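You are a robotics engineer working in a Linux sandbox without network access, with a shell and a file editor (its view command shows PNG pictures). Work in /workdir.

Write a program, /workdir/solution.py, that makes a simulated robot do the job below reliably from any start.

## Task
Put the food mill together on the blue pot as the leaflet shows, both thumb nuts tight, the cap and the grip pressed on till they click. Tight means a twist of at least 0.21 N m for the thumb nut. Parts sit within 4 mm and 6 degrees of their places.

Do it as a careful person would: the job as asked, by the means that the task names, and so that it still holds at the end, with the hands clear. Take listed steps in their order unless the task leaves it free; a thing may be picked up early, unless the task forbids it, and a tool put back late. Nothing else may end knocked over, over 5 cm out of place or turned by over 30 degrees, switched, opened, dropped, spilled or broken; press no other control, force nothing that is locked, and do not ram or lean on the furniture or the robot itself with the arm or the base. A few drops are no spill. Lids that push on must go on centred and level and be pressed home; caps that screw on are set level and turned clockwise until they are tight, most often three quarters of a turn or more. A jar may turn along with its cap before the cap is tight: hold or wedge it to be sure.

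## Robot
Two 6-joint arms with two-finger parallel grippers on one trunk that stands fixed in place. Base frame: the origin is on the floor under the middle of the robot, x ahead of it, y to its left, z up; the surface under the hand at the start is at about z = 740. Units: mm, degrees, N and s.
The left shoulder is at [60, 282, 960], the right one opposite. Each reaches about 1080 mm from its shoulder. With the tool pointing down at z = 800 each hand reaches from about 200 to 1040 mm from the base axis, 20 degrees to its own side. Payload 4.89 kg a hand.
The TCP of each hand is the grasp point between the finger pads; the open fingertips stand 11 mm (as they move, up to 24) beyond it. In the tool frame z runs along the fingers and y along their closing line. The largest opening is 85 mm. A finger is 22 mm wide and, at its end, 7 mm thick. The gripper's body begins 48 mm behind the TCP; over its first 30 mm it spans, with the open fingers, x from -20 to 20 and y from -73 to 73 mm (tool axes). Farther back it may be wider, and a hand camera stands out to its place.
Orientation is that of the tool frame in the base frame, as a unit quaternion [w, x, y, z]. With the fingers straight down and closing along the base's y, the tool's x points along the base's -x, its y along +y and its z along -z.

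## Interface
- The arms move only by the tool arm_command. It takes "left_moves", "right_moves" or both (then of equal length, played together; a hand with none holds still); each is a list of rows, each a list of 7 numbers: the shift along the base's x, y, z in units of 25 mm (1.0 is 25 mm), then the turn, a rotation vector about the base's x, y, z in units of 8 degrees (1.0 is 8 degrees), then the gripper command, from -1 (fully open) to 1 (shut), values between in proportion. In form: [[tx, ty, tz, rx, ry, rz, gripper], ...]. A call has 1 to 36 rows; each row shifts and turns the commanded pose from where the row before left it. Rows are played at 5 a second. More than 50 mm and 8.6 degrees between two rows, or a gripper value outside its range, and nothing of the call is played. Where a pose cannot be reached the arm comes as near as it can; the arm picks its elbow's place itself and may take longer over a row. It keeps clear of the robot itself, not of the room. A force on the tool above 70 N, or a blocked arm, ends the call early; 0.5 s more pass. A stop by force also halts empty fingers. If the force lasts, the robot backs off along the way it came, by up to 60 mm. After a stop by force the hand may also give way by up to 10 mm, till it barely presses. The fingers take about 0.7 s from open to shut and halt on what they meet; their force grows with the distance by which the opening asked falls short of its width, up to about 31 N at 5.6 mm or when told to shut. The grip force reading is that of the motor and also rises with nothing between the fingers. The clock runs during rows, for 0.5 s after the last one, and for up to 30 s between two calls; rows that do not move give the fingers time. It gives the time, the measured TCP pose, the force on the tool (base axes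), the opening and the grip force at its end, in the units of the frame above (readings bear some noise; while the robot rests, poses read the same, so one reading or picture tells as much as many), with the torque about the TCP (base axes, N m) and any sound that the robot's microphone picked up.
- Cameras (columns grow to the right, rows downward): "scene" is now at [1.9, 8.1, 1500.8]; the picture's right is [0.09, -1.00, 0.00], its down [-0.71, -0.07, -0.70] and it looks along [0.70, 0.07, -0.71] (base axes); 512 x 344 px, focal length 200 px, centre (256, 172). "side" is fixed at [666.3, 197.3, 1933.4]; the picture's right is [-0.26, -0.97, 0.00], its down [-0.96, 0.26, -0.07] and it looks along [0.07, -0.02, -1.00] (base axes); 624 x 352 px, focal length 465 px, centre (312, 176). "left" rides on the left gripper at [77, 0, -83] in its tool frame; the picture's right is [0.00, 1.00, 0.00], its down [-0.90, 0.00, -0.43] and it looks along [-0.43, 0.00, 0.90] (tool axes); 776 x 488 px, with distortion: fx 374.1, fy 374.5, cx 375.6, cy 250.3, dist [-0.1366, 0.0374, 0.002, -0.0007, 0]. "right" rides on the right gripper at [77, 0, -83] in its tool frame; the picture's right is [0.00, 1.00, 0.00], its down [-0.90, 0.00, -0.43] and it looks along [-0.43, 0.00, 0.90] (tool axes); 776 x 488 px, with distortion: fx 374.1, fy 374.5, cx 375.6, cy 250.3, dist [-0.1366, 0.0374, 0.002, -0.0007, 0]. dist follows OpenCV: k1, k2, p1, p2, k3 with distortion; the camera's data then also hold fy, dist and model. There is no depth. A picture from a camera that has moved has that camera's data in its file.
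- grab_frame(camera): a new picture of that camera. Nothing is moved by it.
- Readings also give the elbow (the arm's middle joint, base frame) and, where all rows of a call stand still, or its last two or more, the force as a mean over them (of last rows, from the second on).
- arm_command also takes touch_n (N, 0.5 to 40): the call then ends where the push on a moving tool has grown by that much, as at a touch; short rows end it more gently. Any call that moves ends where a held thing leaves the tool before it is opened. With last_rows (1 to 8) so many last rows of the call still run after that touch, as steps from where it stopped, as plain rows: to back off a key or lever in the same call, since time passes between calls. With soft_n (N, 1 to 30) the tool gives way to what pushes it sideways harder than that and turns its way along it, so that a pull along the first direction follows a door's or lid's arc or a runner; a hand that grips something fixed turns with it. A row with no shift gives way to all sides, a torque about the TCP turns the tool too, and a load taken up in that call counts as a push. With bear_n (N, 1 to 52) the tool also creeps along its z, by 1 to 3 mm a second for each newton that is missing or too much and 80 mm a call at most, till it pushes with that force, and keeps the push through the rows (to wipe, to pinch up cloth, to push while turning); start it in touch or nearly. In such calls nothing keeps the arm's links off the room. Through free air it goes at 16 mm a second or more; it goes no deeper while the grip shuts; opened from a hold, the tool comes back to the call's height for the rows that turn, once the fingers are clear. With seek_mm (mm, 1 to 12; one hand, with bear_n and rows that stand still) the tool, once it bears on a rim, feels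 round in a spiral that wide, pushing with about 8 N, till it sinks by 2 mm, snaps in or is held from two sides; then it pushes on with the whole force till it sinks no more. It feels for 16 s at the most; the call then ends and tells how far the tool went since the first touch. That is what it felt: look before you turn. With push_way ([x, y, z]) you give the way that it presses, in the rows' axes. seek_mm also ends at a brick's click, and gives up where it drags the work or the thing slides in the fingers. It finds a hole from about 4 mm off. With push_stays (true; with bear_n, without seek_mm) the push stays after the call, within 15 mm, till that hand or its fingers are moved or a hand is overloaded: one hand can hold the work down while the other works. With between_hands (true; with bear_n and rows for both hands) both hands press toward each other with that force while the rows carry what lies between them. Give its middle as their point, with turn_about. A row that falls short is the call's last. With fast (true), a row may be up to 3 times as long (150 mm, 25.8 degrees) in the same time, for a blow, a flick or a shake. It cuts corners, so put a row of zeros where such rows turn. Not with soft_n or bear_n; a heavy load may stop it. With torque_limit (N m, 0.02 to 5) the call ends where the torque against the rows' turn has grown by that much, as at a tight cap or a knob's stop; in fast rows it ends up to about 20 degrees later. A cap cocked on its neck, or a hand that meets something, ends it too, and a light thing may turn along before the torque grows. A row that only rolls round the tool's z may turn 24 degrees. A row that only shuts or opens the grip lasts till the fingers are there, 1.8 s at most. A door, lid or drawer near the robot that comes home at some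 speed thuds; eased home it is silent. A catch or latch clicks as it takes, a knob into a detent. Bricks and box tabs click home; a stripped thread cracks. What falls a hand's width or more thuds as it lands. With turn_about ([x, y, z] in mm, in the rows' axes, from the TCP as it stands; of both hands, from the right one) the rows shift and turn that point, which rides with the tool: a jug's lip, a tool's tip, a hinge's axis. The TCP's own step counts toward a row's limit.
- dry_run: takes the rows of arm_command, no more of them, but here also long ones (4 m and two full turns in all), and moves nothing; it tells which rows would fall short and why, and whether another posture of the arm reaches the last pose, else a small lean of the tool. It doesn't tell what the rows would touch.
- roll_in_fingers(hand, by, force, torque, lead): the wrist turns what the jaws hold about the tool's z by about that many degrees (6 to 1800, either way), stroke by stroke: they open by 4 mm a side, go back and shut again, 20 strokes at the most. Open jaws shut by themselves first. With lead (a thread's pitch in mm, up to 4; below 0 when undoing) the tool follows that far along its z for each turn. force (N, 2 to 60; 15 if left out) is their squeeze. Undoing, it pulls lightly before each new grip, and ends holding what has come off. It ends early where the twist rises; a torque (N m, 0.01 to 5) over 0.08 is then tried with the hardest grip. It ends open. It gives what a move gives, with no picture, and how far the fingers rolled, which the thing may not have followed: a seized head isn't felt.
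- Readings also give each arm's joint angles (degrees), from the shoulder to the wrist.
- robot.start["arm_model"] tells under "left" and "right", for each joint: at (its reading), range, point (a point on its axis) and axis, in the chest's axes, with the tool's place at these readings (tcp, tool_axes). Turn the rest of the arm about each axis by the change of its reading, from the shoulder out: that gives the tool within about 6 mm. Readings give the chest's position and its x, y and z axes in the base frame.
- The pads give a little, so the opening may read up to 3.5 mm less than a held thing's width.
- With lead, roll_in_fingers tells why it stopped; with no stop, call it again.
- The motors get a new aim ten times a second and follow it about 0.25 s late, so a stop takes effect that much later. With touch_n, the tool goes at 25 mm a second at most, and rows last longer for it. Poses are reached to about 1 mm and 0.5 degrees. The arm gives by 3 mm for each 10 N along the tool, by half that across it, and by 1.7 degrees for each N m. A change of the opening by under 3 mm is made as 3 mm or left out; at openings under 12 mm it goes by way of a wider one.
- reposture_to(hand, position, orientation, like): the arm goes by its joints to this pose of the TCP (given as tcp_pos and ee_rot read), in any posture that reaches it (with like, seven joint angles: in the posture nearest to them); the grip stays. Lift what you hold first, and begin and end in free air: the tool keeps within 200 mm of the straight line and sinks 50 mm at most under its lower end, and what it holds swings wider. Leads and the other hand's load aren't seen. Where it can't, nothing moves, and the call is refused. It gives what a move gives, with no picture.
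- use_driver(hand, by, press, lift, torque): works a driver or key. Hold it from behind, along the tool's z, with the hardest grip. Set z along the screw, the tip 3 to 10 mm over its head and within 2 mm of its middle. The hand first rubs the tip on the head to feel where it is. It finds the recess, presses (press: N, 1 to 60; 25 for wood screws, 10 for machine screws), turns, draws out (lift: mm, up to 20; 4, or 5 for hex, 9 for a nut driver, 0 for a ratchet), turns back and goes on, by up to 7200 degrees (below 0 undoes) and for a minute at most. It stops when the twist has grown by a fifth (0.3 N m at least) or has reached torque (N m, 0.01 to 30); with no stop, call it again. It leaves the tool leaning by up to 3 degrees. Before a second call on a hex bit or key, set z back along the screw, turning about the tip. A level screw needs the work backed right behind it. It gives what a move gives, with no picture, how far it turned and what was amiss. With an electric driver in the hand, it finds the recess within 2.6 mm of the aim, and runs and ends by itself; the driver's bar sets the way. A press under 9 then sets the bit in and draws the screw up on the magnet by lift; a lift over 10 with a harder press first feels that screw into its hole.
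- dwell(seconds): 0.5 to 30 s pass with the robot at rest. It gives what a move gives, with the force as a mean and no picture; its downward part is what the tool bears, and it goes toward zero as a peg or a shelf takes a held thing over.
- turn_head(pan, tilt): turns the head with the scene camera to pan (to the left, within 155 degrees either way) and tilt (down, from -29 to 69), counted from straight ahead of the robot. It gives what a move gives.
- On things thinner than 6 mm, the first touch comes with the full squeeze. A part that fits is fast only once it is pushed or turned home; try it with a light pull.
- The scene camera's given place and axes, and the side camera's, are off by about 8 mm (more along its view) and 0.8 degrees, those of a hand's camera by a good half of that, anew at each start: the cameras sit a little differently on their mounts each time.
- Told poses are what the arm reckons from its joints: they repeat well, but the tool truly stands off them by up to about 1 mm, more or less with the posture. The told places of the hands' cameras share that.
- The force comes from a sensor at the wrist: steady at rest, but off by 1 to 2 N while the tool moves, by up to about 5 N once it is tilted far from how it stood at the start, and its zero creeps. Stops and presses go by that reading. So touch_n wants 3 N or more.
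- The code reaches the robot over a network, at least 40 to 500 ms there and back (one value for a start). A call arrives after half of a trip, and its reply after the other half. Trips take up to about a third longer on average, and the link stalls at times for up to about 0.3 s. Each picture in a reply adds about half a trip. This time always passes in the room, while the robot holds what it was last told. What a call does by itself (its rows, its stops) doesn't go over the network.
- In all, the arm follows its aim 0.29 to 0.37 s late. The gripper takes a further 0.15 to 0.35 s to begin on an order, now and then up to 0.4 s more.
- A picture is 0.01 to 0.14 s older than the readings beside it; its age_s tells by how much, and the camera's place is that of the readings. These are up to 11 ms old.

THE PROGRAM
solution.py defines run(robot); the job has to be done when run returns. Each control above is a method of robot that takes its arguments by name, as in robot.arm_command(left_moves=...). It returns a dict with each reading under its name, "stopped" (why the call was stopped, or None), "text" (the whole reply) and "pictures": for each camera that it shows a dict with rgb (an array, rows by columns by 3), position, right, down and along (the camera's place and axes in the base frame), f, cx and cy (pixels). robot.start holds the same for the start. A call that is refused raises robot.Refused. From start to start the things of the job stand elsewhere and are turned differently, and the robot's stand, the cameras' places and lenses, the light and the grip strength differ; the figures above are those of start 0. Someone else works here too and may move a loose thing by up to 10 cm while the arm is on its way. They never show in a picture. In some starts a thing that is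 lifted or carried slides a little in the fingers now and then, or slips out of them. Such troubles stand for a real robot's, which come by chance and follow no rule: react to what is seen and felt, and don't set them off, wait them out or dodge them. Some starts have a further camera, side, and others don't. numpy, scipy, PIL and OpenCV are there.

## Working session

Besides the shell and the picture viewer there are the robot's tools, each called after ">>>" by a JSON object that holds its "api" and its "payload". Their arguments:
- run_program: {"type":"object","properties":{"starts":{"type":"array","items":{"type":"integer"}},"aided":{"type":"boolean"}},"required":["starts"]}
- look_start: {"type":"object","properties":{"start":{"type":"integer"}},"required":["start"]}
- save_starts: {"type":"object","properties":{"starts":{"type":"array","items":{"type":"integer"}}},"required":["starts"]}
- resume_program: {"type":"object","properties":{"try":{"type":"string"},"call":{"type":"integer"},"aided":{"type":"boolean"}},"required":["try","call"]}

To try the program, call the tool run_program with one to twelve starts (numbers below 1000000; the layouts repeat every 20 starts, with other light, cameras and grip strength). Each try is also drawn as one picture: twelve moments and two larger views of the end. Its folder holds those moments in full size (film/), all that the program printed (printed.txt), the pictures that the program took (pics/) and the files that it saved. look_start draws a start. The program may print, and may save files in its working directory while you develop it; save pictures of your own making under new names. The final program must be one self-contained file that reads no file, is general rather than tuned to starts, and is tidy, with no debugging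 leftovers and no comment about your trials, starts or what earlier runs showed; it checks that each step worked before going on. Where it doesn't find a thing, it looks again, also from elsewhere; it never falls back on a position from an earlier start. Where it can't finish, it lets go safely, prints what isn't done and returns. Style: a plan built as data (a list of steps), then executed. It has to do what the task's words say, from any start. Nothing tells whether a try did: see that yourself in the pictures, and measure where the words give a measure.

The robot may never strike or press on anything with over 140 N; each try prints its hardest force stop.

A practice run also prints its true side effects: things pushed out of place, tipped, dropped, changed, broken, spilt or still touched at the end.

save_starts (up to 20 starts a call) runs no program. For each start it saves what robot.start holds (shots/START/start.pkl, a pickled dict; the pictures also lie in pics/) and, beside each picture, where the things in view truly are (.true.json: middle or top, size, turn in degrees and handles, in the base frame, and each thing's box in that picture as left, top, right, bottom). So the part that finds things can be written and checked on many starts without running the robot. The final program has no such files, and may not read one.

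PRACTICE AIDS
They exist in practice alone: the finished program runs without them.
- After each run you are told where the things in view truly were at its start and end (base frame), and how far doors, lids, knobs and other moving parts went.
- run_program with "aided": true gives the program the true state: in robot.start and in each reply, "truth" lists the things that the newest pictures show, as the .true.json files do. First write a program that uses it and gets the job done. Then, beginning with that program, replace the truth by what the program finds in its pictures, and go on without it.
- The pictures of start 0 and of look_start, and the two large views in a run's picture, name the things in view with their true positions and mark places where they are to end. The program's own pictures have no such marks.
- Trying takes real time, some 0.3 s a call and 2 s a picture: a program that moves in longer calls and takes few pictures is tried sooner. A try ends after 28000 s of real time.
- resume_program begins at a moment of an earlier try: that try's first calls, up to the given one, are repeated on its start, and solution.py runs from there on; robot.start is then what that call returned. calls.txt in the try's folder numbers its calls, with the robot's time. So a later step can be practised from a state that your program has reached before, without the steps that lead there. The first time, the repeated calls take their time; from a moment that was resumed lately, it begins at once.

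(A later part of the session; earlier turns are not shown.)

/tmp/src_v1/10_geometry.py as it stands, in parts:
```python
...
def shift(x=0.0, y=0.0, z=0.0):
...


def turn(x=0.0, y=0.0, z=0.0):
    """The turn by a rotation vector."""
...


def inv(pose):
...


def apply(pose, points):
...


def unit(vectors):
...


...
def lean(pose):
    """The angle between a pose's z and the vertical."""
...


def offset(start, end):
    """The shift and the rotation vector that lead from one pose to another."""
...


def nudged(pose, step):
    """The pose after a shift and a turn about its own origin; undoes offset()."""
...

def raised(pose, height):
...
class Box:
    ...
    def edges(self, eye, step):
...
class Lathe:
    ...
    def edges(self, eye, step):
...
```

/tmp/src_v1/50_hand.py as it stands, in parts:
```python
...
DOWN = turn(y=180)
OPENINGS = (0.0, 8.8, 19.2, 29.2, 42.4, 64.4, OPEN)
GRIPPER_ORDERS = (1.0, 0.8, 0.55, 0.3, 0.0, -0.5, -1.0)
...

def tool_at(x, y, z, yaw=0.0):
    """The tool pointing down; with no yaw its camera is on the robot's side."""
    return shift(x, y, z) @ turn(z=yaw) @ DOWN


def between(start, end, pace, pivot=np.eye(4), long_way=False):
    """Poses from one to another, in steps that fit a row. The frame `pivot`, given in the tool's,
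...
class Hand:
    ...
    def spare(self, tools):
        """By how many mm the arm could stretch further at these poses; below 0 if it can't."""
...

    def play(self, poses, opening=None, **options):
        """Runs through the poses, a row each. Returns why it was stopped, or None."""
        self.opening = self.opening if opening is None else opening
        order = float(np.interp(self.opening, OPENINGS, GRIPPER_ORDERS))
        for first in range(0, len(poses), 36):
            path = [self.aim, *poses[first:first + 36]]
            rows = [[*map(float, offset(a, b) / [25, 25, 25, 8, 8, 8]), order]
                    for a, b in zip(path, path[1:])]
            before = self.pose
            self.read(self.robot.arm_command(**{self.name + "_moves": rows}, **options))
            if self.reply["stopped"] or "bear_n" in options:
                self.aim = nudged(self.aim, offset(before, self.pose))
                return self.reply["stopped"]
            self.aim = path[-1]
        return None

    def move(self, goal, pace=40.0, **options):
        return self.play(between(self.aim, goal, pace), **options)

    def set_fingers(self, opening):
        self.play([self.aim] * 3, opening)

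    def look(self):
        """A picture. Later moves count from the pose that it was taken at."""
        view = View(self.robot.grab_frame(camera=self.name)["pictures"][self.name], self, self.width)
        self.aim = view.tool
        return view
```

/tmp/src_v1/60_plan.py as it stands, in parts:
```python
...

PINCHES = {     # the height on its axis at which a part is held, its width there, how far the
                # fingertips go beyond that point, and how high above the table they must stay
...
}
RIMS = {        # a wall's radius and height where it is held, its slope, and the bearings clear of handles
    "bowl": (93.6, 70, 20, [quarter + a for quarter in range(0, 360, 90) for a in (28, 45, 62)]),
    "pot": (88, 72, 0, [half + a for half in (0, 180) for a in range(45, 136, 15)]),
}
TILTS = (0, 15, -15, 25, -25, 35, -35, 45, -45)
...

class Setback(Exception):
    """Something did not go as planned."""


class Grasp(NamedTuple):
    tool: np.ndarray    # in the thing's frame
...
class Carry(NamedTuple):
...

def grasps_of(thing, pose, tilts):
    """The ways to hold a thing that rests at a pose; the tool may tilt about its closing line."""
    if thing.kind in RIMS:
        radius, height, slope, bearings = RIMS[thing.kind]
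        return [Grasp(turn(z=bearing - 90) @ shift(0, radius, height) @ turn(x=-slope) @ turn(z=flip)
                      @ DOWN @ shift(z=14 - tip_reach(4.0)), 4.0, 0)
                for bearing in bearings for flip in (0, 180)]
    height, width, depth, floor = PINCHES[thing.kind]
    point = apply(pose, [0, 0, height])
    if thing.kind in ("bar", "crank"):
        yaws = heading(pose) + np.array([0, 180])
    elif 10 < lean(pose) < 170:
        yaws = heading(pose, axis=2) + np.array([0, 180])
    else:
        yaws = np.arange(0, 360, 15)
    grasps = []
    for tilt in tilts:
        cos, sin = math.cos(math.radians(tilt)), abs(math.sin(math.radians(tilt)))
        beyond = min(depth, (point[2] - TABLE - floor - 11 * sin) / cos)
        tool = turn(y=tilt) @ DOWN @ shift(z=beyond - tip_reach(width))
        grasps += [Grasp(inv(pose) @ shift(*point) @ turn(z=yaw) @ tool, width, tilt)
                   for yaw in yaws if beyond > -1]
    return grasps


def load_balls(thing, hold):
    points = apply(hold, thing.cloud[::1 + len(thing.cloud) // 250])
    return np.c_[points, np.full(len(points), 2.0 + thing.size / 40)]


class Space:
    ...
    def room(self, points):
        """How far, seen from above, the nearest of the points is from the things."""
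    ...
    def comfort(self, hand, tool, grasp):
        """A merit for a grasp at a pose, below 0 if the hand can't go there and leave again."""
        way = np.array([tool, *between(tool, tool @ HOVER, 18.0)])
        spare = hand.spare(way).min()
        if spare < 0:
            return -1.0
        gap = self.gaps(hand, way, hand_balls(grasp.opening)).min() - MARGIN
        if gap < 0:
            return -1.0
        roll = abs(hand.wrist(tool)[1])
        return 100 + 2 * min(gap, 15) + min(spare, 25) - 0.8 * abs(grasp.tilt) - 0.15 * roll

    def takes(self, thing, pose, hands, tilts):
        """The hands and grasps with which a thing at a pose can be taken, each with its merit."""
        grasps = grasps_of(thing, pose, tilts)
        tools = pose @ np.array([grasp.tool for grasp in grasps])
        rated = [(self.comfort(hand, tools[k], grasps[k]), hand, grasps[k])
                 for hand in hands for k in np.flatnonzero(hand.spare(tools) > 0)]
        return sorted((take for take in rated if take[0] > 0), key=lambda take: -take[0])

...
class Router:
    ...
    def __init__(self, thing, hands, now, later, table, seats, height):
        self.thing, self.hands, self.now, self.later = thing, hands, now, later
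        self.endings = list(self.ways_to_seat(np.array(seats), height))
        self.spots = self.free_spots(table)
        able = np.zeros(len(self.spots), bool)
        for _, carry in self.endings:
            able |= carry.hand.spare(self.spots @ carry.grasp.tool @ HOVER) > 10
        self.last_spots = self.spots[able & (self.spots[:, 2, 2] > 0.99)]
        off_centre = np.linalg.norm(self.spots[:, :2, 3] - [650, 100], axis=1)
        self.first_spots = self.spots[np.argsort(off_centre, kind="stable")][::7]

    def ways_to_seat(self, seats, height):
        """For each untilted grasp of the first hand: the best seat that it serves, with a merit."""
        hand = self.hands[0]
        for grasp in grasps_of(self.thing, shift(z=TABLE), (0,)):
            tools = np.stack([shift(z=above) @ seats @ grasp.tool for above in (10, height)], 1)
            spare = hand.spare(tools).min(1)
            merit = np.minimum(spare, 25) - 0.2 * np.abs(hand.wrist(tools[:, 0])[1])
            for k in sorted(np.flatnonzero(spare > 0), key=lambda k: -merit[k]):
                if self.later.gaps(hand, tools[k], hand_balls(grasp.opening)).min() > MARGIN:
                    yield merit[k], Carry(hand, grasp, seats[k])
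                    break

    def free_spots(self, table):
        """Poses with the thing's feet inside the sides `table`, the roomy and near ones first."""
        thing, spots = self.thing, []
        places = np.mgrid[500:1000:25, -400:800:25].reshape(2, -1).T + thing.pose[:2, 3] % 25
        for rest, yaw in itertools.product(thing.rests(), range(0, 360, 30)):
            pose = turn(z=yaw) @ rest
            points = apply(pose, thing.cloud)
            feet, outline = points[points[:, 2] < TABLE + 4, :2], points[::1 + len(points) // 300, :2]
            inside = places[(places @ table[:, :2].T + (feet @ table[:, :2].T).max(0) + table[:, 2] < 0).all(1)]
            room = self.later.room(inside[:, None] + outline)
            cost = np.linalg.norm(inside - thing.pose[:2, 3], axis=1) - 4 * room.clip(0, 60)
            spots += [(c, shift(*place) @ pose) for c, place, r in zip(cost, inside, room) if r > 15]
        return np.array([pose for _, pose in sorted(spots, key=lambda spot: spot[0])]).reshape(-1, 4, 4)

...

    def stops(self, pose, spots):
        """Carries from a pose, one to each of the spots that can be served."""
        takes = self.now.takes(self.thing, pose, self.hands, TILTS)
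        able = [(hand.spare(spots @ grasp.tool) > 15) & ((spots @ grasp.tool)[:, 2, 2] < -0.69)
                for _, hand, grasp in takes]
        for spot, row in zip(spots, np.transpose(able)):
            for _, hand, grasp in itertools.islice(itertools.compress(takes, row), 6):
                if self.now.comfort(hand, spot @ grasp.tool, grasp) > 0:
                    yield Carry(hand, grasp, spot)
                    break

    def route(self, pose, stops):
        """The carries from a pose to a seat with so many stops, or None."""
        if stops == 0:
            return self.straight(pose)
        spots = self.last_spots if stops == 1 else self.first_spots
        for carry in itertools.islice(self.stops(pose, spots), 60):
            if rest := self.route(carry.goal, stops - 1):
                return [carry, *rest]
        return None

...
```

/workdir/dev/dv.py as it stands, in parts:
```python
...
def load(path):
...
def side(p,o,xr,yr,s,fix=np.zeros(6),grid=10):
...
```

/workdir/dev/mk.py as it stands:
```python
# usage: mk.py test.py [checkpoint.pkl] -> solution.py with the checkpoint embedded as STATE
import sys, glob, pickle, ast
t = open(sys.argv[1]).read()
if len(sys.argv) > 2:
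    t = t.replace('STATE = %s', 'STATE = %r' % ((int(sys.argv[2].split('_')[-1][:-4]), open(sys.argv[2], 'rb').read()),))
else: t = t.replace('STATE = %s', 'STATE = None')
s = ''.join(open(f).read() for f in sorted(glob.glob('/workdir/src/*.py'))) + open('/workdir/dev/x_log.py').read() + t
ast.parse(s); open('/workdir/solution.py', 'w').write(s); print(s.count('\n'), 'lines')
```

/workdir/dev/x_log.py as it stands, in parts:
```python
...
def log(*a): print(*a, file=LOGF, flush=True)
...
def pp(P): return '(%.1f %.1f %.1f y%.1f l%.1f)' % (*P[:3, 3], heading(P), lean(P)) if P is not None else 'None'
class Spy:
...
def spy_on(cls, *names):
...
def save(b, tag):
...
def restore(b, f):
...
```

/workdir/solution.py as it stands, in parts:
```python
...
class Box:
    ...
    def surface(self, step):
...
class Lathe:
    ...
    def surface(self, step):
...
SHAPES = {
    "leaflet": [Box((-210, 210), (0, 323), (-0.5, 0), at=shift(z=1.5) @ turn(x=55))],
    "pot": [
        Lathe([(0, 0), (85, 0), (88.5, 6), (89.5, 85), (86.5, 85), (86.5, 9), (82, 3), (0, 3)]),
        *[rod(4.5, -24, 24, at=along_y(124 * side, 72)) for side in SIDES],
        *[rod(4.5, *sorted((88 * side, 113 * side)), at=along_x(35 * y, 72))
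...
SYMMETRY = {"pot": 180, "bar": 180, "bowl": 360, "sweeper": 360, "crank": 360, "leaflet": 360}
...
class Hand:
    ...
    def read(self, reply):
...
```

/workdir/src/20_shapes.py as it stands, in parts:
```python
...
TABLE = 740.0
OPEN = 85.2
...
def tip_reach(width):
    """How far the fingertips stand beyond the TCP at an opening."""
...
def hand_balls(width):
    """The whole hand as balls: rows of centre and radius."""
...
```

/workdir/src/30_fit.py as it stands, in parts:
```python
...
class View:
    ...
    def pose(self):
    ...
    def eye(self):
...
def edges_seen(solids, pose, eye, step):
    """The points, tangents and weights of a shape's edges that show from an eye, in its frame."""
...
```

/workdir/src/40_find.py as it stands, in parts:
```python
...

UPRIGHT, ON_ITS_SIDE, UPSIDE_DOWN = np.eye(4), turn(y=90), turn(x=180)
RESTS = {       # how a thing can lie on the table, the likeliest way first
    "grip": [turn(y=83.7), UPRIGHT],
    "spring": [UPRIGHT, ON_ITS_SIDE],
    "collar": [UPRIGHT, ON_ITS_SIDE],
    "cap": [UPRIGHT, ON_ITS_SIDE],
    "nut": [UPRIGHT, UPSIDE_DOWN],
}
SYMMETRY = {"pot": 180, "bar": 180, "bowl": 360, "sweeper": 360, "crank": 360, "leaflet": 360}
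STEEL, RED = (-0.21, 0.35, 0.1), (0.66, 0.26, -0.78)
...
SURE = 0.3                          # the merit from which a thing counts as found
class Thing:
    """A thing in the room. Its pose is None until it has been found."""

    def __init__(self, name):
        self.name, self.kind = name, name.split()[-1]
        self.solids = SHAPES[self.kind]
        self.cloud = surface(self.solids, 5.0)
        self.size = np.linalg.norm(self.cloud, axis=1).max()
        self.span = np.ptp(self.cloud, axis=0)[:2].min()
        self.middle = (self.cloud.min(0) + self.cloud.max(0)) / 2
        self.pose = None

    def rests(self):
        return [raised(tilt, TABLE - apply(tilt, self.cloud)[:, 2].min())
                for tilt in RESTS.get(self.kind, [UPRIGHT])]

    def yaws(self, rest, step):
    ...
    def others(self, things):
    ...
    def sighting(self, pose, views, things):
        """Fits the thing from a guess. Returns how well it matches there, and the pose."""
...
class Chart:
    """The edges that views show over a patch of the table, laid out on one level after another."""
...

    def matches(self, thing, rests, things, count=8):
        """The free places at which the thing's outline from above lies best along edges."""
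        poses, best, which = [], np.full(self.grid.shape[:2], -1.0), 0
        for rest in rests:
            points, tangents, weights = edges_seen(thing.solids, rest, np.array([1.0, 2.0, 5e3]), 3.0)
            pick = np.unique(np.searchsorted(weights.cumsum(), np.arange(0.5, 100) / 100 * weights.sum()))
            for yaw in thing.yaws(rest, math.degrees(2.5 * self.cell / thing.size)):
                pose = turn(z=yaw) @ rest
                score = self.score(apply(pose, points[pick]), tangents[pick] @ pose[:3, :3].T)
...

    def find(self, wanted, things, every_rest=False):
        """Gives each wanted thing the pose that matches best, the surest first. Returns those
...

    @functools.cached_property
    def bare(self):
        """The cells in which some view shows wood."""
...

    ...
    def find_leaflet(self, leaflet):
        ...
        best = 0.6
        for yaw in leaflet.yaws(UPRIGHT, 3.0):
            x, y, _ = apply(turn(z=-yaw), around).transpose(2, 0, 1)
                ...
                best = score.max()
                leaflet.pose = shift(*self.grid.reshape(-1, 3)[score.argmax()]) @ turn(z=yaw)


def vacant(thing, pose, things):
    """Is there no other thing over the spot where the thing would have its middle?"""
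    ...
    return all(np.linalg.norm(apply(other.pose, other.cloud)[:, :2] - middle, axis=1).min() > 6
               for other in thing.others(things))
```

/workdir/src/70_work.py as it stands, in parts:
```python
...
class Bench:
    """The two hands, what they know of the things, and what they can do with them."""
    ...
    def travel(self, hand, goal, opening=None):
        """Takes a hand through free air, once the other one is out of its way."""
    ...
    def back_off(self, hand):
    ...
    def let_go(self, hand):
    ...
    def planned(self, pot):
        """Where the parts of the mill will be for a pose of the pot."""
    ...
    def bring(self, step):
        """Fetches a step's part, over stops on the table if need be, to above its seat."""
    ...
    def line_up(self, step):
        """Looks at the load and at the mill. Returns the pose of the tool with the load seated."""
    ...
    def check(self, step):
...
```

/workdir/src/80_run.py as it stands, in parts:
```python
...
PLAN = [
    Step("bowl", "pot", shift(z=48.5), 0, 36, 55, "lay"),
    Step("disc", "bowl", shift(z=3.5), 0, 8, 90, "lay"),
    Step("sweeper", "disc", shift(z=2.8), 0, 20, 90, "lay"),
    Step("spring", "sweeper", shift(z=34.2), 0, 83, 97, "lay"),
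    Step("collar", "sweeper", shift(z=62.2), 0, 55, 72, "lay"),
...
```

```bash
cd /workdir && cat > dev/x_t2.py <<'EOF'

spy_on(Bench, 'survey', 'make_room', 'take', 'set_down', 'drag', 'bring', 'line_up', 'lower', 'lay', 'screw', 'check')
STATE = %s
def run(robot):
    b = Bench(Spy(robot), PLAN)
    try:
        restore(b, STATE); h = b.left; h.aim = h.pose; b.robot.n = 192; h.opening = OPEN
        crank = b.named['crank']; x, y = crank.pose[:2, 3]; views = []
        for yaw in (-50, 0, 50):
            b.travel(h, tool_at(x, y, 980, yaw)); views.append(h.look())
        crank.pose = None
        log(Chart(views, (x - 200, y - 200), (x + 200, y + 200), 2.0).find([crank], b.things, True), pp(crank.pose))
        for s in PLAN[8:9]:
            b.bring(s); save(b, 'fix' + s.part); getattr(b, s.fix)(s); b.check(s)
        for s in PLAN[9:]:
            save(b, s.part); b.bring(s); save(b, 'fix' + s.part)
            tool = b.line_up(s)
            h.move(raised(tool, s.entry + 6), pace=5); h.aim = h.pose
            h.move(raised(tool, -3), pace=1.5, touch_n=4); log('height', h.aim[2, 3] - tool[2, 3]); h.look(); save(b, 'on' + s.part)
            thing = h.load; b.mill.append(thing); b.let_go(h); b.check(s)
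            top = thing.cloud[:, 2].max()
            tool = tool_at(*apply(thing.pose, [0, 0, top + tip_reach(0)]))
            b.travel(h, raised(tool, 20), 0.0); h.aim = h.pose
            h.move(raised(tool, -3), pace=1.5, touch_n=4); log('height', h.aim[2, 3] - tool[2, 3]); save(b, 'touch' + s.part)
            for f in (10, 20, 30, 40, 50):
                h.play([h.aim] * 8, bear_n=f); log('height', h.pose[2, 3] - tool[2, 3]); h.look()
                if 'click' in h.reply['text']: log([k for k in h.reply if not k.startswith(('left', 'right'))]); break
            b.back_off(h); b.check(s)
    except Exception:
        log(traceback.format_exc())
EOF
python3 dev/mk.py dev/x_t2.py runs/011_start0/ck_crank_186.pkl
```

```text
1543 lines
```

>>> {"api": "resume_program", "payload": {"try": "011_start0", "call": 192, "aided": true}}

```text
start 0: the program ran to its end; ended at 770 s after 6 calls; force stops 0; side effects: none; picture: runs/012_start0/film.png
truly, at the start (base frame, mm): blue enamel pot middle [799.0, 226.0, 783.0], turned -90.0 degrees; food mill bowl middle [873.0, 611.0, 790.0], turned 29.0 degrees; sieve disc middle [830.0, -1.0, 751.0], turned -82.0 degrees; spiral sweeper middle [827.0, -183.0, 798.0], turned -63.0 degrees; coil spring middle [574.0, 88.0, 754.0], turned 18.0 degrees; white collar middle [653.0, 494.0, 746.0], turned -92.0 degrees; cross bar middle [692.0, -80.0, 748.0], turned -82.0 degrees; red crank middle [592.0, -15.0, 758.0], turned 146.0 degrees; thumb nut middle [611.0, 275.0, 748.0], turned 115.0 degrees; thumb nut middle [628.0, 337.0, 748.0], turned -24.0 degrees; wooden grip middle [576.0, -175.0, 755.0], turned 13.0 degrees; red cap middle [558.0, -102.0, 749.0], turned -36.0 degrees
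truly, at the end (base frame, mm): blue enamel pot middle [800.0, 224.0, 783.0], turned -91.0 degrees; food mill bowl middle [757.0, 227.0, 840.0], turned -94.0 degrees; sieve disc middle [802.0, 224.0, 804.0], turned -49.0 degrees; spiral sweeper middle [802.0, 224.0, 854.0], turned -92.0 degrees; coil spring middle [802.0, 225.0, 843.0], turned 44.0 degrees; white collar middle [801.0, 224.0, 863.0], turned -122.0 degrees; cross bar middle [803.0, 224.0, 877.0], turned -94.0 degrees; red crank middle [621.0, 5.0, 751.0], turned 125.0 degrees; thumb nut middle [794.0, 114.0, 888.0], turned -77.0 degrees; wooden grip middle [576.0, -169.0, 754.0], turned 81.0 degrees; red cap middle [558.0, -102.0, 749.0], turned -36.0 degrees
```

```bash
cd /workdir; cat runs/012_start0/log.txt | cut -c1-190 | grep -v -E "^[0-9]+ t[0-9]+  l [0-9]+ \[[^]]*\]  -> .* w [0-9.]+ $" | sed -E 's/ T [-0-9. ]+ w/ w/' | tail -n +12
```

```text
    fit crank (704.4 -220.2 740.0 y88.4 l0.0) moved [-2.1  1.5  0.   0.   0.  -1.9] sup 0.08
[<<run_path>.Thing object at 0x7eff025933e0>] None
== bring crank 
Traceback (most recent call last):
  File "solution.py", line 1527, in run
    b.bring(s); save(b, 'fix' + s.part); getattr(b, s.fix)(s); b.check(s)
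    ~~~~~~~^^^
  File "solution.py", line 1498, in wrapper
    try: r = _f(self, *a, **k)
             ~~^^^^^^^^^^^^^^^
  File "solution.py", line 1366, in bring
    route = self.router(step, pot.pose).shortest()
            ~~~~~~~~~~~^^^^^^^^^^^^^^^^
  File "solution.py", line 1309, in router
    return Router(thing, self.hands, Space(standing), Space(standing + coming), self.table, seats, step.clear)
  File "solution.py", line 1067, in __init__
    self.spots = self.free_spots(table)
                 ~~~~~~~~~~~~~~~^^^^^^^
  File "solution.py", line 1090, in free_spots
    places = np.mgrid[500:1000:25, -400:800:25].reshape(2, -1).T + thing.pose[:2, 3] % 25
                                                                   ~~~~~~~~~~^^^^^^^
TypeError: 'NoneType' object is not subscriptable
```

```bash
cd /workdir && head -12 runs/012_start0/log.txt | cut -c1-150; ls runs/012_start0/pics/*.png | tail -4; ls runs/011_start0/film; python3 dev/mont.py /tmp/m.png $(ls runs/012_start0/pics/*left.png | tail -2) -c 2 -s 1
```

```text
193 t765  l 4 [ 1  0 141]  -> [620.5 -34.2 979.7] F [ 0.3 -0.5 -0.2] T 0.06 0.06 -0.02 w 85.2 heard: thud
194 look left 
195 t768  l 7 [0 0 0]  -> [620.4 -33.9 980.5] F [ 0.1 -0.1  0.4] T 0.00 0.03 -0.01 w 85.2 
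196 look left 
197 t770  l 7 [0 0 0]  -> [620.4 -33.9 979.7] F [ 0.  -0.3 -0.1] T 0.04 0.02 0.01 w 85.2 
198 look left 
    fit crank (629.8 -31.5 740.0 y126.7 l0.0) moved [-2.6 -1.9  0.   0.   0.  -1.8] sup 0.36
    fit crank (531.2 -102.2 740.0 y90.2 l0.0) moved [-3.2 -0.5  0.   0.   0.  -3.6] sup 0.17
    fit crank (531.2 -22.3 740.0 y90.2 l0.0) moved [ 2.8 -0.7  0.   0.   0.   3.4] sup 0.14
    fit crank (701.6 156.3 740.0 y-92.6 l0.0) moved [ 1.1  3.9  0.   0.   0.  -0.1] sup 0.11
    fit crank (708.8 -58.8 740.0 y89.3 l0.0) moved [-1.7 -1.2  0.   0.   0.  -1. ] sup 0.05
    fit crank (712.2 36.3 740.0 y-93.0 l0.0) moved [-0.3 -4.1  0.   0.   0.  -0.4] sup 0.06
runs/012_start0/pics/237_left.png
runs/012_start0/pics/239_left.png
runs/012_start0/pics/241_left.png
00_453s.png
01_522s.png
02_522s.png
03_551s.png
04_551s.png
05_641s.png
06_641s.png
07_705s.png
08_705s.png
09_744s.png
10_744s.png
11_761s.png
```

View /tmp/m.png

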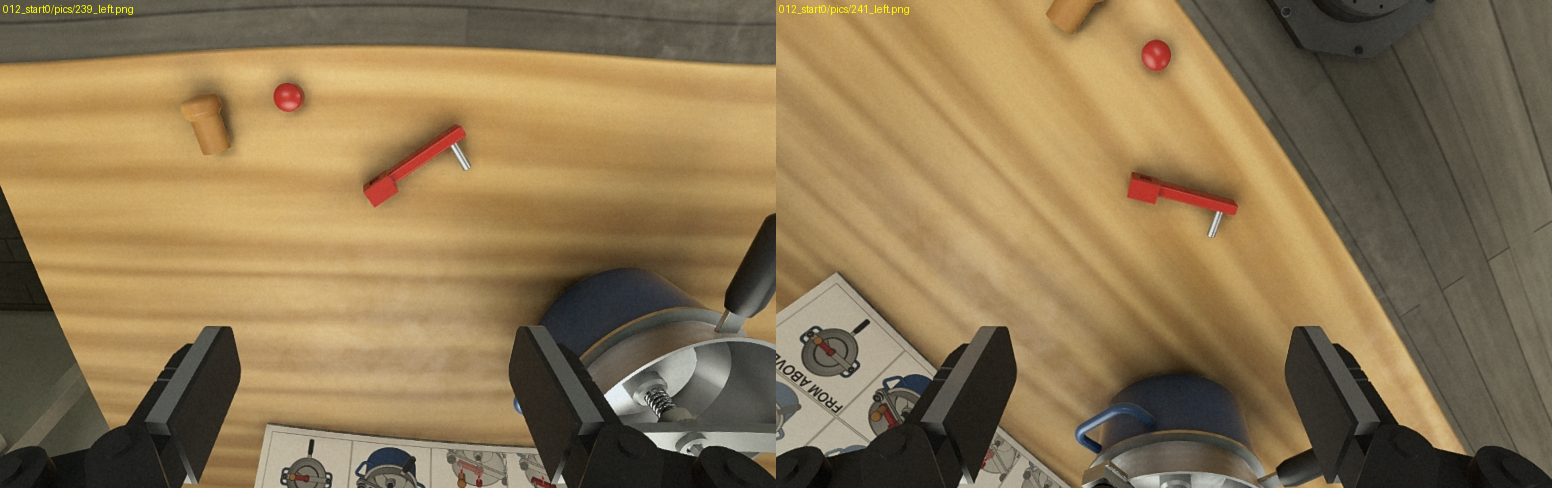

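```bash
cd /workdir && export OMP_NUM_THREADS=1 OPENBLAS_NUM_THREADS=1
python3 - <<'EOF'
exec(open('/workdir/dev/ld.py').read())
# stable rests from the hull
for n in ('crank','nut','cap','sweeper','bar','disc','grip','bowl'):
    P=surface(SHAPES[n],1.5); H=ConvexHull(P)
    com={'crank':(27,0,8),'nut':(0,0,10.3),'cap':(0,0,9.5),'sweeper':(0,0,28),'bar':(0,0,5.3),'disc':(0,0,2.2),'grip':(0,0,25),'bowl':(0,-12,48)}[n]
    out={}
    for eq,s in zip(H.equations,H.simplices):
        nrm=eq[:3]; h=-(nrm@com+eq[3]); p=com+h*nrm
        A=np.c_[P[s[1]]-P[s[0]],P[s[2]]-P[s[0]]]; uv=np.linalg.lstsq(A,p-P[s[0]],rcond=None)[0]
        if uv.min()>-1e-3 and uv.sum()<1.001:
            l=round(math.degrees(math.acos(-nrm[2])),1); b=round(math.degrees(math.atan2(nrm[1],nrm[0])),1) if n in SYMMETRY else 0
            out[(round(l),round(b/5))]=(l,b,round(h,1))
    print(n,sorted(out.values()))
EOF
```

```text
crank [(0.3, -0.0, np.float64(7.9)), (90.0, -180.0, np.float64(39.0)), (90.0, -87.0, np.float64(11.2)), (90.0, 0.0, np.float64(54.5)), (90.0, 87.0, np.float64(11.2)), (105.8, 0.0, np.float64(52.8)), (165.6, -180.0, np.float64(17.4))]
nut [(0.0, 0, np.float64(10.3)), (44.4, 0, np.float64(13.6)), (44.6, 0, np.float64(13.7)), (90.0, 0, np.float64(15.1)), (180.0, 0, np.float64(6.7))]
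cap [(0.0, 0, np.float64(9.5)), (90.0, 0, np.float64(10.9)), (166.6, 0, np.float64(9.2))]
sweeper [(0.0, -180.0, np.float64(28.0)), (115.3, 7.2, np.float64(40.2)), (180.0, 180.0, np.float64(89.0))]
bar [(0.0, -180.0, np.float64(5.3)), (90.0, -180.0, np.float64(124.0)), (90.0, -90.0, np.float64(12.0)), (90.0, 0.0, np.float64(124.0)), (90.0, 90.0, np.float64(12.0)), (180.0, 180.0, np.float64(10.7))]
disc [(0.0, 0, np.float64(2.2)), (90.0, 0, np.float64(59.7)), (160.1, 0, np.float64(20.9)), (180.0, 0, np.float64(20.8))]
grip [(0.0, 0, np.float64(25.0)), (83.7, 0, np.float64(14.7)), (167.9, 0, np.float64(20.5))]
bowl [(0.0, 180.0, np.float64(48.0)), (86.2, 86.9, np.float64(108.7)), (86.2, 87.8, np.float64(108.7)), (86.2, 93.1, np.float64(108.7)), (173.4, -90.0, np.float64(51.6))]
```

```bash
cd /workdir && export OMP_NUM_THREADS=1 OPENBLAS_NUM_THREADS=1 && python3 - <<'EOF'
s=open('src/40_find.py').read()
a=s.index('UPRIGHT, ON_ITS_SIDE'); b=s.index('SYMMETRY =')
s=s[:a]+'''RESTS = {       # how a thing can lie, the likeliest way first: how far it leans, and to which of its sides
    "sweeper": [(0, 0), (115.3, 7)], "spring": [(0, 0), (90, 0)], "collar": [(0, 0), (90, 0)],
    "bar": [(0, 0), (90, 90), (177.2, 0)], "nut": [(0, 0), (180, 0), (90, 0), (44.5, 0)],
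    "crank": [(0, 0), (90, 87), (90, -87), (165.6, 180)], "cap": [(0, 0), (90, 0), (180, 0)],
    "grip": [(83.7, 0), (0, 0), (180, 0)],
}
'''+s[b:]
s=s.replace('''    """A thing in the room. Its pose is None until it has been found."""''','''    """A thing in the room. Its pose is None at first; while it is `lost`, that is where it last was."""''')
s=s.replace('''        self.pose = None

    def rests(self):
        return [raised(tilt, TABLE - apply(tilt, self.cloud)[:, 2].min())
                for tilt in RESTS.get(self.kind, [UPRIGHT])]
''','''        tilts = [turn(y=angle) @ turn(z=-side) for angle, side in RESTS.get(self.kind, [(0, 0)])]
        self.rests = [raised(tilt, TABLE - self.foot(tilt)) for tilt in tilts]
        self.pose, self.lost = None, True

    def foot(self, pose):
        """The height of the thing's lowest point at a pose."""
        return apply(pose, self.cloud)[:, 2].min()
''')
a=s.index('    def matches'); b=s.index('    @functools.cached_property\n    def bare')
s=s[:a]+'''    def matches(self, thing, rest, things, count):
        """The free places at which the thing's outline from above lies best along edges."""
        points, tangents, weights = edges_seen(thing.solids, rest, np.array([1.0, 2.0, 5e3]), 3.0)
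        pick = np.unique(np.searchsorted(weights.cumsum(), np.arange(0.5, 100) / 100 * weights.sum()))
        poses = [turn(z=yaw) @ rest for yaw in thing.yaws(rest, math.degrees(2.5 * self.cell / thing.size))]
        best, which = np.full(self.grid.shape[:2], -1.0), 0
        for k, pose in enumerate(poses):
            score = self.score(apply(pose, points[pick]), tangents[pick] @ pose[:3, :3].T)
            best, which = np.maximum(best, score), np.where(score > best, k, which)
        peaks = np.argwhere(best == ndimage.maximum_filter(best, 5 + int(thing.size / self.cell)))
        places = (shift(*self.grid[peak][:2]) @ poses[which[peak]]
                  for peak in sorted(map(tuple, peaks), key=lambda peak: -best[peak]))
        return itertools.islice((pose for pose in places if vacant(thing, pose, things)), count)

    def find(self, wanted, things, every_rest=False):
        """Gives each wanted thing the pose that matches best, the surest first."""
        sightings = [(*thing.sighting(pose, self.views, things), thing)
                     for thing in wanted for rest in thing.rests[:None if every_rest else 1]
                     for pose in self.matches(thing, rest, things, 8)]
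        for merit, pose, thing in sorted(sightings, key=lambda sighting: -sighting[0]):
            if merit > SURE and thing.lost and vacant(thing, pose, things):
                thing.pose, thing.lost = pose, False

'''+s[b:]
s=s.replace("leaflet.yaws(UPRIGHT, 3.0)","range(0, 360, 3)").replace('''                leaflet.pose = shift(*self.grid.reshape(-1, 3)[score.argmax()]) @ turn(z=yaw)
''','''                leaflet.pose = shift(*self.grid.reshape(-1, 3)[score.argmax()]) @ turn(z=yaw)
                leaflet.lost = False
''').replace(', "crank": 360, "leaflet": 360}',', "crank": 360}')
s=s.replace('''               for other in thing.others(things))''','''               for other in thing.others(things) if not other.lost)''')
open('src/40_find.py','w').write(s)

s=open('src/50_hand.py').read()
s=s.replace('''def tool_at(''','''class Setback(Exception):
    """Something did not go as planned."""


def tool_at(''',1)
a=s.index('    def play'); b=s.index('    def set_fingers')
s=s[:a]+'''    def play(self, poses, opening=None, **options):
        """Runs through the poses, a row each. Tells whether a touch that was asked for ended that."""
        self.opening = self.opening if opening is None else opening
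        order = float(np.interp(self.opening, OPENINGS, GRIPPER_ORDERS))
        for first in range(0, len(poses), 36):
            path, before = [self.aim, *poses[first:first + 36]], self.pose
            rows = [[*map(float, offset(a, b) / [25, 25, 25, 8, 8, 8]), order]
                    for a, b in zip(path, path[1:])]
            self.read(self.robot.arm_command(**{self.name + "_moves": rows}, **options))
            stopped = self.reply["stopped"]
            self.aim = nudged(self.aim, offset(before, self.pose)) if stopped or "bear_n" in options else path[-1]
            if self.load is not None and self.width < 1.0:
                raise Setback(f"the {self.load.name} slipped out of the fingers")
            if stopped and not options:
                raise Setback(stopped)
            if stopped:
                return True
        return False

    def move(self, goal, pace=40.0, **options):
        return self.play(between(self.aim, goal, pace), **options)

    def feel_to(self, goal, near=10.0):
        """Moves toward a pose until the tool meets something, slowly for the last `near` mm."""
        way = offset(goal, self.aim)
        length = np.linalg.norm(way[:3])
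        if length > near + 2 and self.move(nudged(goal, way * near / length), pace=5, touch_n=5):
            return True
        return self.move(goal, pace=1.5, touch_n=4)

'''+s[b:]
open('src/50_hand.py','w').write(s)

s=open('src/60_plan.py').read()
a=s.index('PINCHES = {'); b=s.index('RIMS = {')
s=s[:a]+'''class Pinch(NamedTuple):
    """Where a part can be held: on both sides of a line along its z, which stands at `x`."""
    low: float
    high: float
    width: float
    round: bool = True      # if not, the fingers have to close along the part's y
    floor: float = -1e3     # the height on the part that the fingers have to stay above
    x: float = 0.0


PINCHES = {
    "disc": [Pinch(8, 20, 12, floor=5.5)], "sweeper": [Pinch(62, 89, 10)], "spring": [Pinch(10, 28, 19)],
    "collar": [Pinch(0, 11, 28)], "bar": [Pinch(0, 10, 24, round=False)], "nut": [Pinch(6, 16, 30)],
    "crank": [Pinch(0, 16, 24, round=False), Pinch(12, 36, 8, floor=12, x=70)],
    "cap": [Pinch(2, 15, 22)], "grip": [Pinch(30, 40, 31)],
}
'''+s[b:]
s=s.replace('''class Setback(Exception):
    """Something did not go as planned."""


''','')
a=s.index('def grasps_of'); b=s.index('def load_balls')
s=s[:a]+'''def fingertips(pinch, tool, floors):
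    """Where the fingertips best cover a pinch and stay above some planes, as a shift from `tool`."""
    places = np.mgrid[-10:11, 0:1, -12:21].reshape(3, -1).T
    line = apply(inv(tool), [(pinch.x, 0, z) for z in np.linspace(pinch.low, pinch.high, 12)])
    inside = np.minimum(11 - np.abs(line[:, 0] - places[:, :1]), places[:, 2:] - line[:, 2])
    cover = np.clip(inside / 4, 0, 1).mean(1) * (pinch.high - pinch.low)
    corners = apply(tool, places[:, None] + [(-10, 0, 0), (10, 0, 0)])
    cover *= (corners @ floors[:, :3].T + floors[:, 3] >= 0).all((1, 2))
    best = np.argmax(cover - 0.05 * np.linalg.norm(places, axis=1))
    return places[best] if cover[best] > 2.5 else None


def pinch_grasps(thing, pinch, pose, goal, tilts):
    up, up_then = pose[2, :3], goal[2, :3]
    floors = np.array([(*up, pose[2, 3] - thing.foot(pose) - 1.9), (0, 0, 1, -pinch.floor),
                       (*up_then, goal[2, 3] - thing.foot(goal) - 1.9)])
    leaning = up if lean(pose) % 180 > 10 and lean(pose) < 170 else up_then
    yaws = math.degrees(math.atan2(leaning[1], leaning[0])) + np.arange(0, 360, 15) if pinch.round else (0, 180)
    body, knuckles = cKDTree(thing.cloud), hand_balls(pinch.width)[hand_balls(pinch.width)[:, 3] > 9]
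    for yaw, tilt in itertools.product(yaws, tilts):
        closing = turn(z=yaw)[:3, 1]
        tool = shift(pinch.x, 0, (pinch.low + pinch.high) / 2)
        tool[:3, 1], tool[:3, 2] = closing, unit(closing * (closing @ up) - up)
        tool[:3, 0] = np.cross(closing, tool[:3, 2])
        tool = tool @ turn(y=tilt)
        tilt_then = lean(goal @ tool @ DOWN)
        if max(abs(closing @ up), abs(closing @ up_then)) < 0.2 and tilt_then < 75:
            if (tips := fingertips(pinch, tool, floors)) is not None:
                tool = tool @ shift(*tips) @ shift(z=-tip_reach(pinch.width))
                if (body.query(apply(tool, knuckles[:, :3]))[0] > knuckles[:, 3]).all():
                    yield Grasp(tool, pinch.width, max(abs(tilt), tilt_then))


def grasps_of(thing, pose=np.eye(4), goal=np.eye(4), tilts=(0,)):
    """The ways to hold a thing that lies as at `pose` and is to lie as at `goal`. The fingers
    close level, and the tool may tilt about their closing line."""
    if thing.kind in RIMS:
        radius, height, slope, bearings = RIMS[thing.kind]
        return [Grasp(turn(z=bearing - 90) @ shift(0, radius, height) @ turn(x=-slope) @ turn(z=flip)
                      @ DOWN @ shift(z=14 - tip_reach(4.0)), 4.0, 0)
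                for bearing in bearings for flip in (0, 180)]
    choices = (list(pinch_grasps(thing, pinch, pose, goal, tilts)) for pinch in PINCHES[thing.kind])
    return next(filter(None, choices), [])


'''+s[b:]
s=s.replace('''    def takes(self, thing, pose, hands, tilts):
        """The hands and grasps with which a thing at a pose can be taken, each with its merit."""
        grasps = grasps_of(thing, pose, tilts)
        tools = pose @ np.array([grasp.tool for grasp in grasps])
        rated = [(self.comfort(hand, tools[k], grasps[k]), hand, grasps[k])
                 for hand in hands for k in np.flatnonzero(hand.spare(tools) > 0)]
''','''    def takes(self, pose, grasps, hands):
        """The hands and grasps with which a thing at a pose can be taken, each with its merit."""
        rated = [(self.comfort(hand, pose @ grasp.tool, grasp), hand, grasp) for hand in hands for grasp in grasps]
''')
s=s.replace("0.8 * abs(grasp.tilt)","0.8 * grasp.tilt")
s=s.replace("grasps_of(self.thing, shift(z=TABLE), (0,))","grasps_of(self.thing)")
s=s.replace('''        for rest, yaw in itertools.product(thing.rests(), range(0, 360, 30)):''','''        for rest, yaw in itertools.product(self.rests, range(0, 360, 30)):''')
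s=s.replace('''        self.endings = list(self.ways''','''        self.rests = [rest for rest in thing.rests if lean(rest) < lean(thing.pose) + 5 and not 10 < lean(rest) < 80]
        self.endings = list(self.ways''')
a=s.index('    def stops'); b=s.index('    def route')
s=s[:a]+'''    def stops(self, pose, spots):
        """Carries from a pose, one to each of the spots that can be served."""
        takes, able = [], []
        for rest in self.rests:
            alike = np.isclose(spots[:, 2], rest[2]).all(1)
            grasps = grasps_of(self.thing, pose, rest, TILTS) if alike.any() else []
            for _, hand, grasp in self.now.takes(pose, grasps, self.hands):
                takes.append((hand, grasp))
                able.append(alike & (hand.spare(spots @ grasp.tool) > 15))
        for spot, row in zip(spots, np.transpose(able)):
            for hand, grasp in itertools.islice(itertools.compress(takes, row), 6):
                if self.now.comfort(hand, spot @ grasp.tool, grasp) > 0:
                    yield Carry(hand, grasp, spot)
                    break

'''+s[b:]
open('src/60_plan.py','w').write(s)
EOF
cat dev/simplan.py
```

```text
# offline planning test on the 20 layouts, with truth
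exec(open('/workdir/dev/ld.py').read())
import time
class FakeRobot:
    def __init__(s,k): s.start=pickle.load(open(f'/workdir/shots/{k}/start.pkl','rb'))
def layout(k):
    T={}
    for f in glob.glob(f'/workdir/shots/{k}/pics/*.true.json'):
        for t in json.load(open(f))['things']:
            n=NAMES.get(t['name'])
            if n is None: continue
            P=true_pose(t)
            if n=='nut': n='first nut' if 'first nut' not in T or apart(T['first nut'],P)<5 else 'second nut'
            if n=='pot' and heading(P)>0: P=P@turn(z=180)
            T[n]=P
    for f in RECS+RECS7:
        if int(f.split('start')[1].split('/')[0])%20==k: T['leaflet']=pickle.load(open(f.replace('rec.pkl','det.pkl'),'rb'))[1]['leaflet']
    return T
def bench(k,seed=0):
    b=Bench(FakeRobot(k),PLAN); T=layout(k); rng=np.random.default_rng(seed+k)
    for n,t in b.named.items(): t.pose=T[n]
    g=b.named['grip']; c=apply(g.pose,[0,0,23]); g.pose=shift(*c[:2])@turn(z=rng.uniform(0,360))@shift(-23)@g.rests()[0]
    b.table=pickle.load(open('/workdir/dev/tables.pkl','rb'))[k]
    for h in b.hands: h.aim=h.home
    return b
def fake(b,out):
    """Replaces the robot by bookkeeping."""
    def play(self,poses,opening=None,**o):
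        self.opening=self.opening if opening is None else opening
        path=[self.aim,*poses]
        for p,q in zip(path,path[1:]):
            d=offset(p,q); assert np.linalg.norm(d[:3])<50 and np.linalg.norm(d[3:])<8.6,d
        if self.spare(np.array(poses)).min()<-7: out.append('REACH%.0f'%self.spare(np.array(poses)).min())
        self.aim=poses[-1]; self.width=self.opening or self.w
    Hand.play=play; Hand.look=lambda s:None
    Bench.confirm=lambda *a:None; Bench.look_at_load=lambda *a:None
    def take(self,thing,hand,grasp):
        hand.w=grasp.width; out.append(thing.name[:3]+':'+hand.name[0].upper()+(str(grasp.tilt) if grasp.tilt else '')); TAKE(self,thing,hand,grasp)
    Bench.take=take
TAKE=Bench.take
if __name__=='__main__':
  for k in eval(sys.argv[1]):
    b=bench(k,int(sys.argv[2]) if len(sys.argv)>2 else 0); out=[f'{k}:']; fake(b,out); t0=time.time(); p0=b.named['pot'].pose
    try: b.make_room()
    except Setback as e: out.append('FAIL '+str(e))
    d=offset(p0,b.named['pot'].pose); out.append('[%.0f %.0f %.0f]'%(d[0],d[1],d[5]))
    for s in PLAN:
        t=b.named[s.part]; t1=time.time()
        try:
            seat=b.bring(s); b.left.move(b.named[s.onto].pose@seat@inv(b.left.hold)); b.let_go(b.left)
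        except Setback as e:
            out.append('FAIL '+str(e)); t.pose=b.planned(b.named['pot'].pose)[s.part]
            for h in b.hands: h.load=None; h.aim=h.home
        b.mill.append(t)
        try: b.inspect()
        except Setback as e: out.append('INSP '+str(e))
        if time.time()-t1>8: out.append('(%ds)'%(time.time()-t1))
    print(' '.join(out),'%ds'%(time.time()-t0),flush=True)
```

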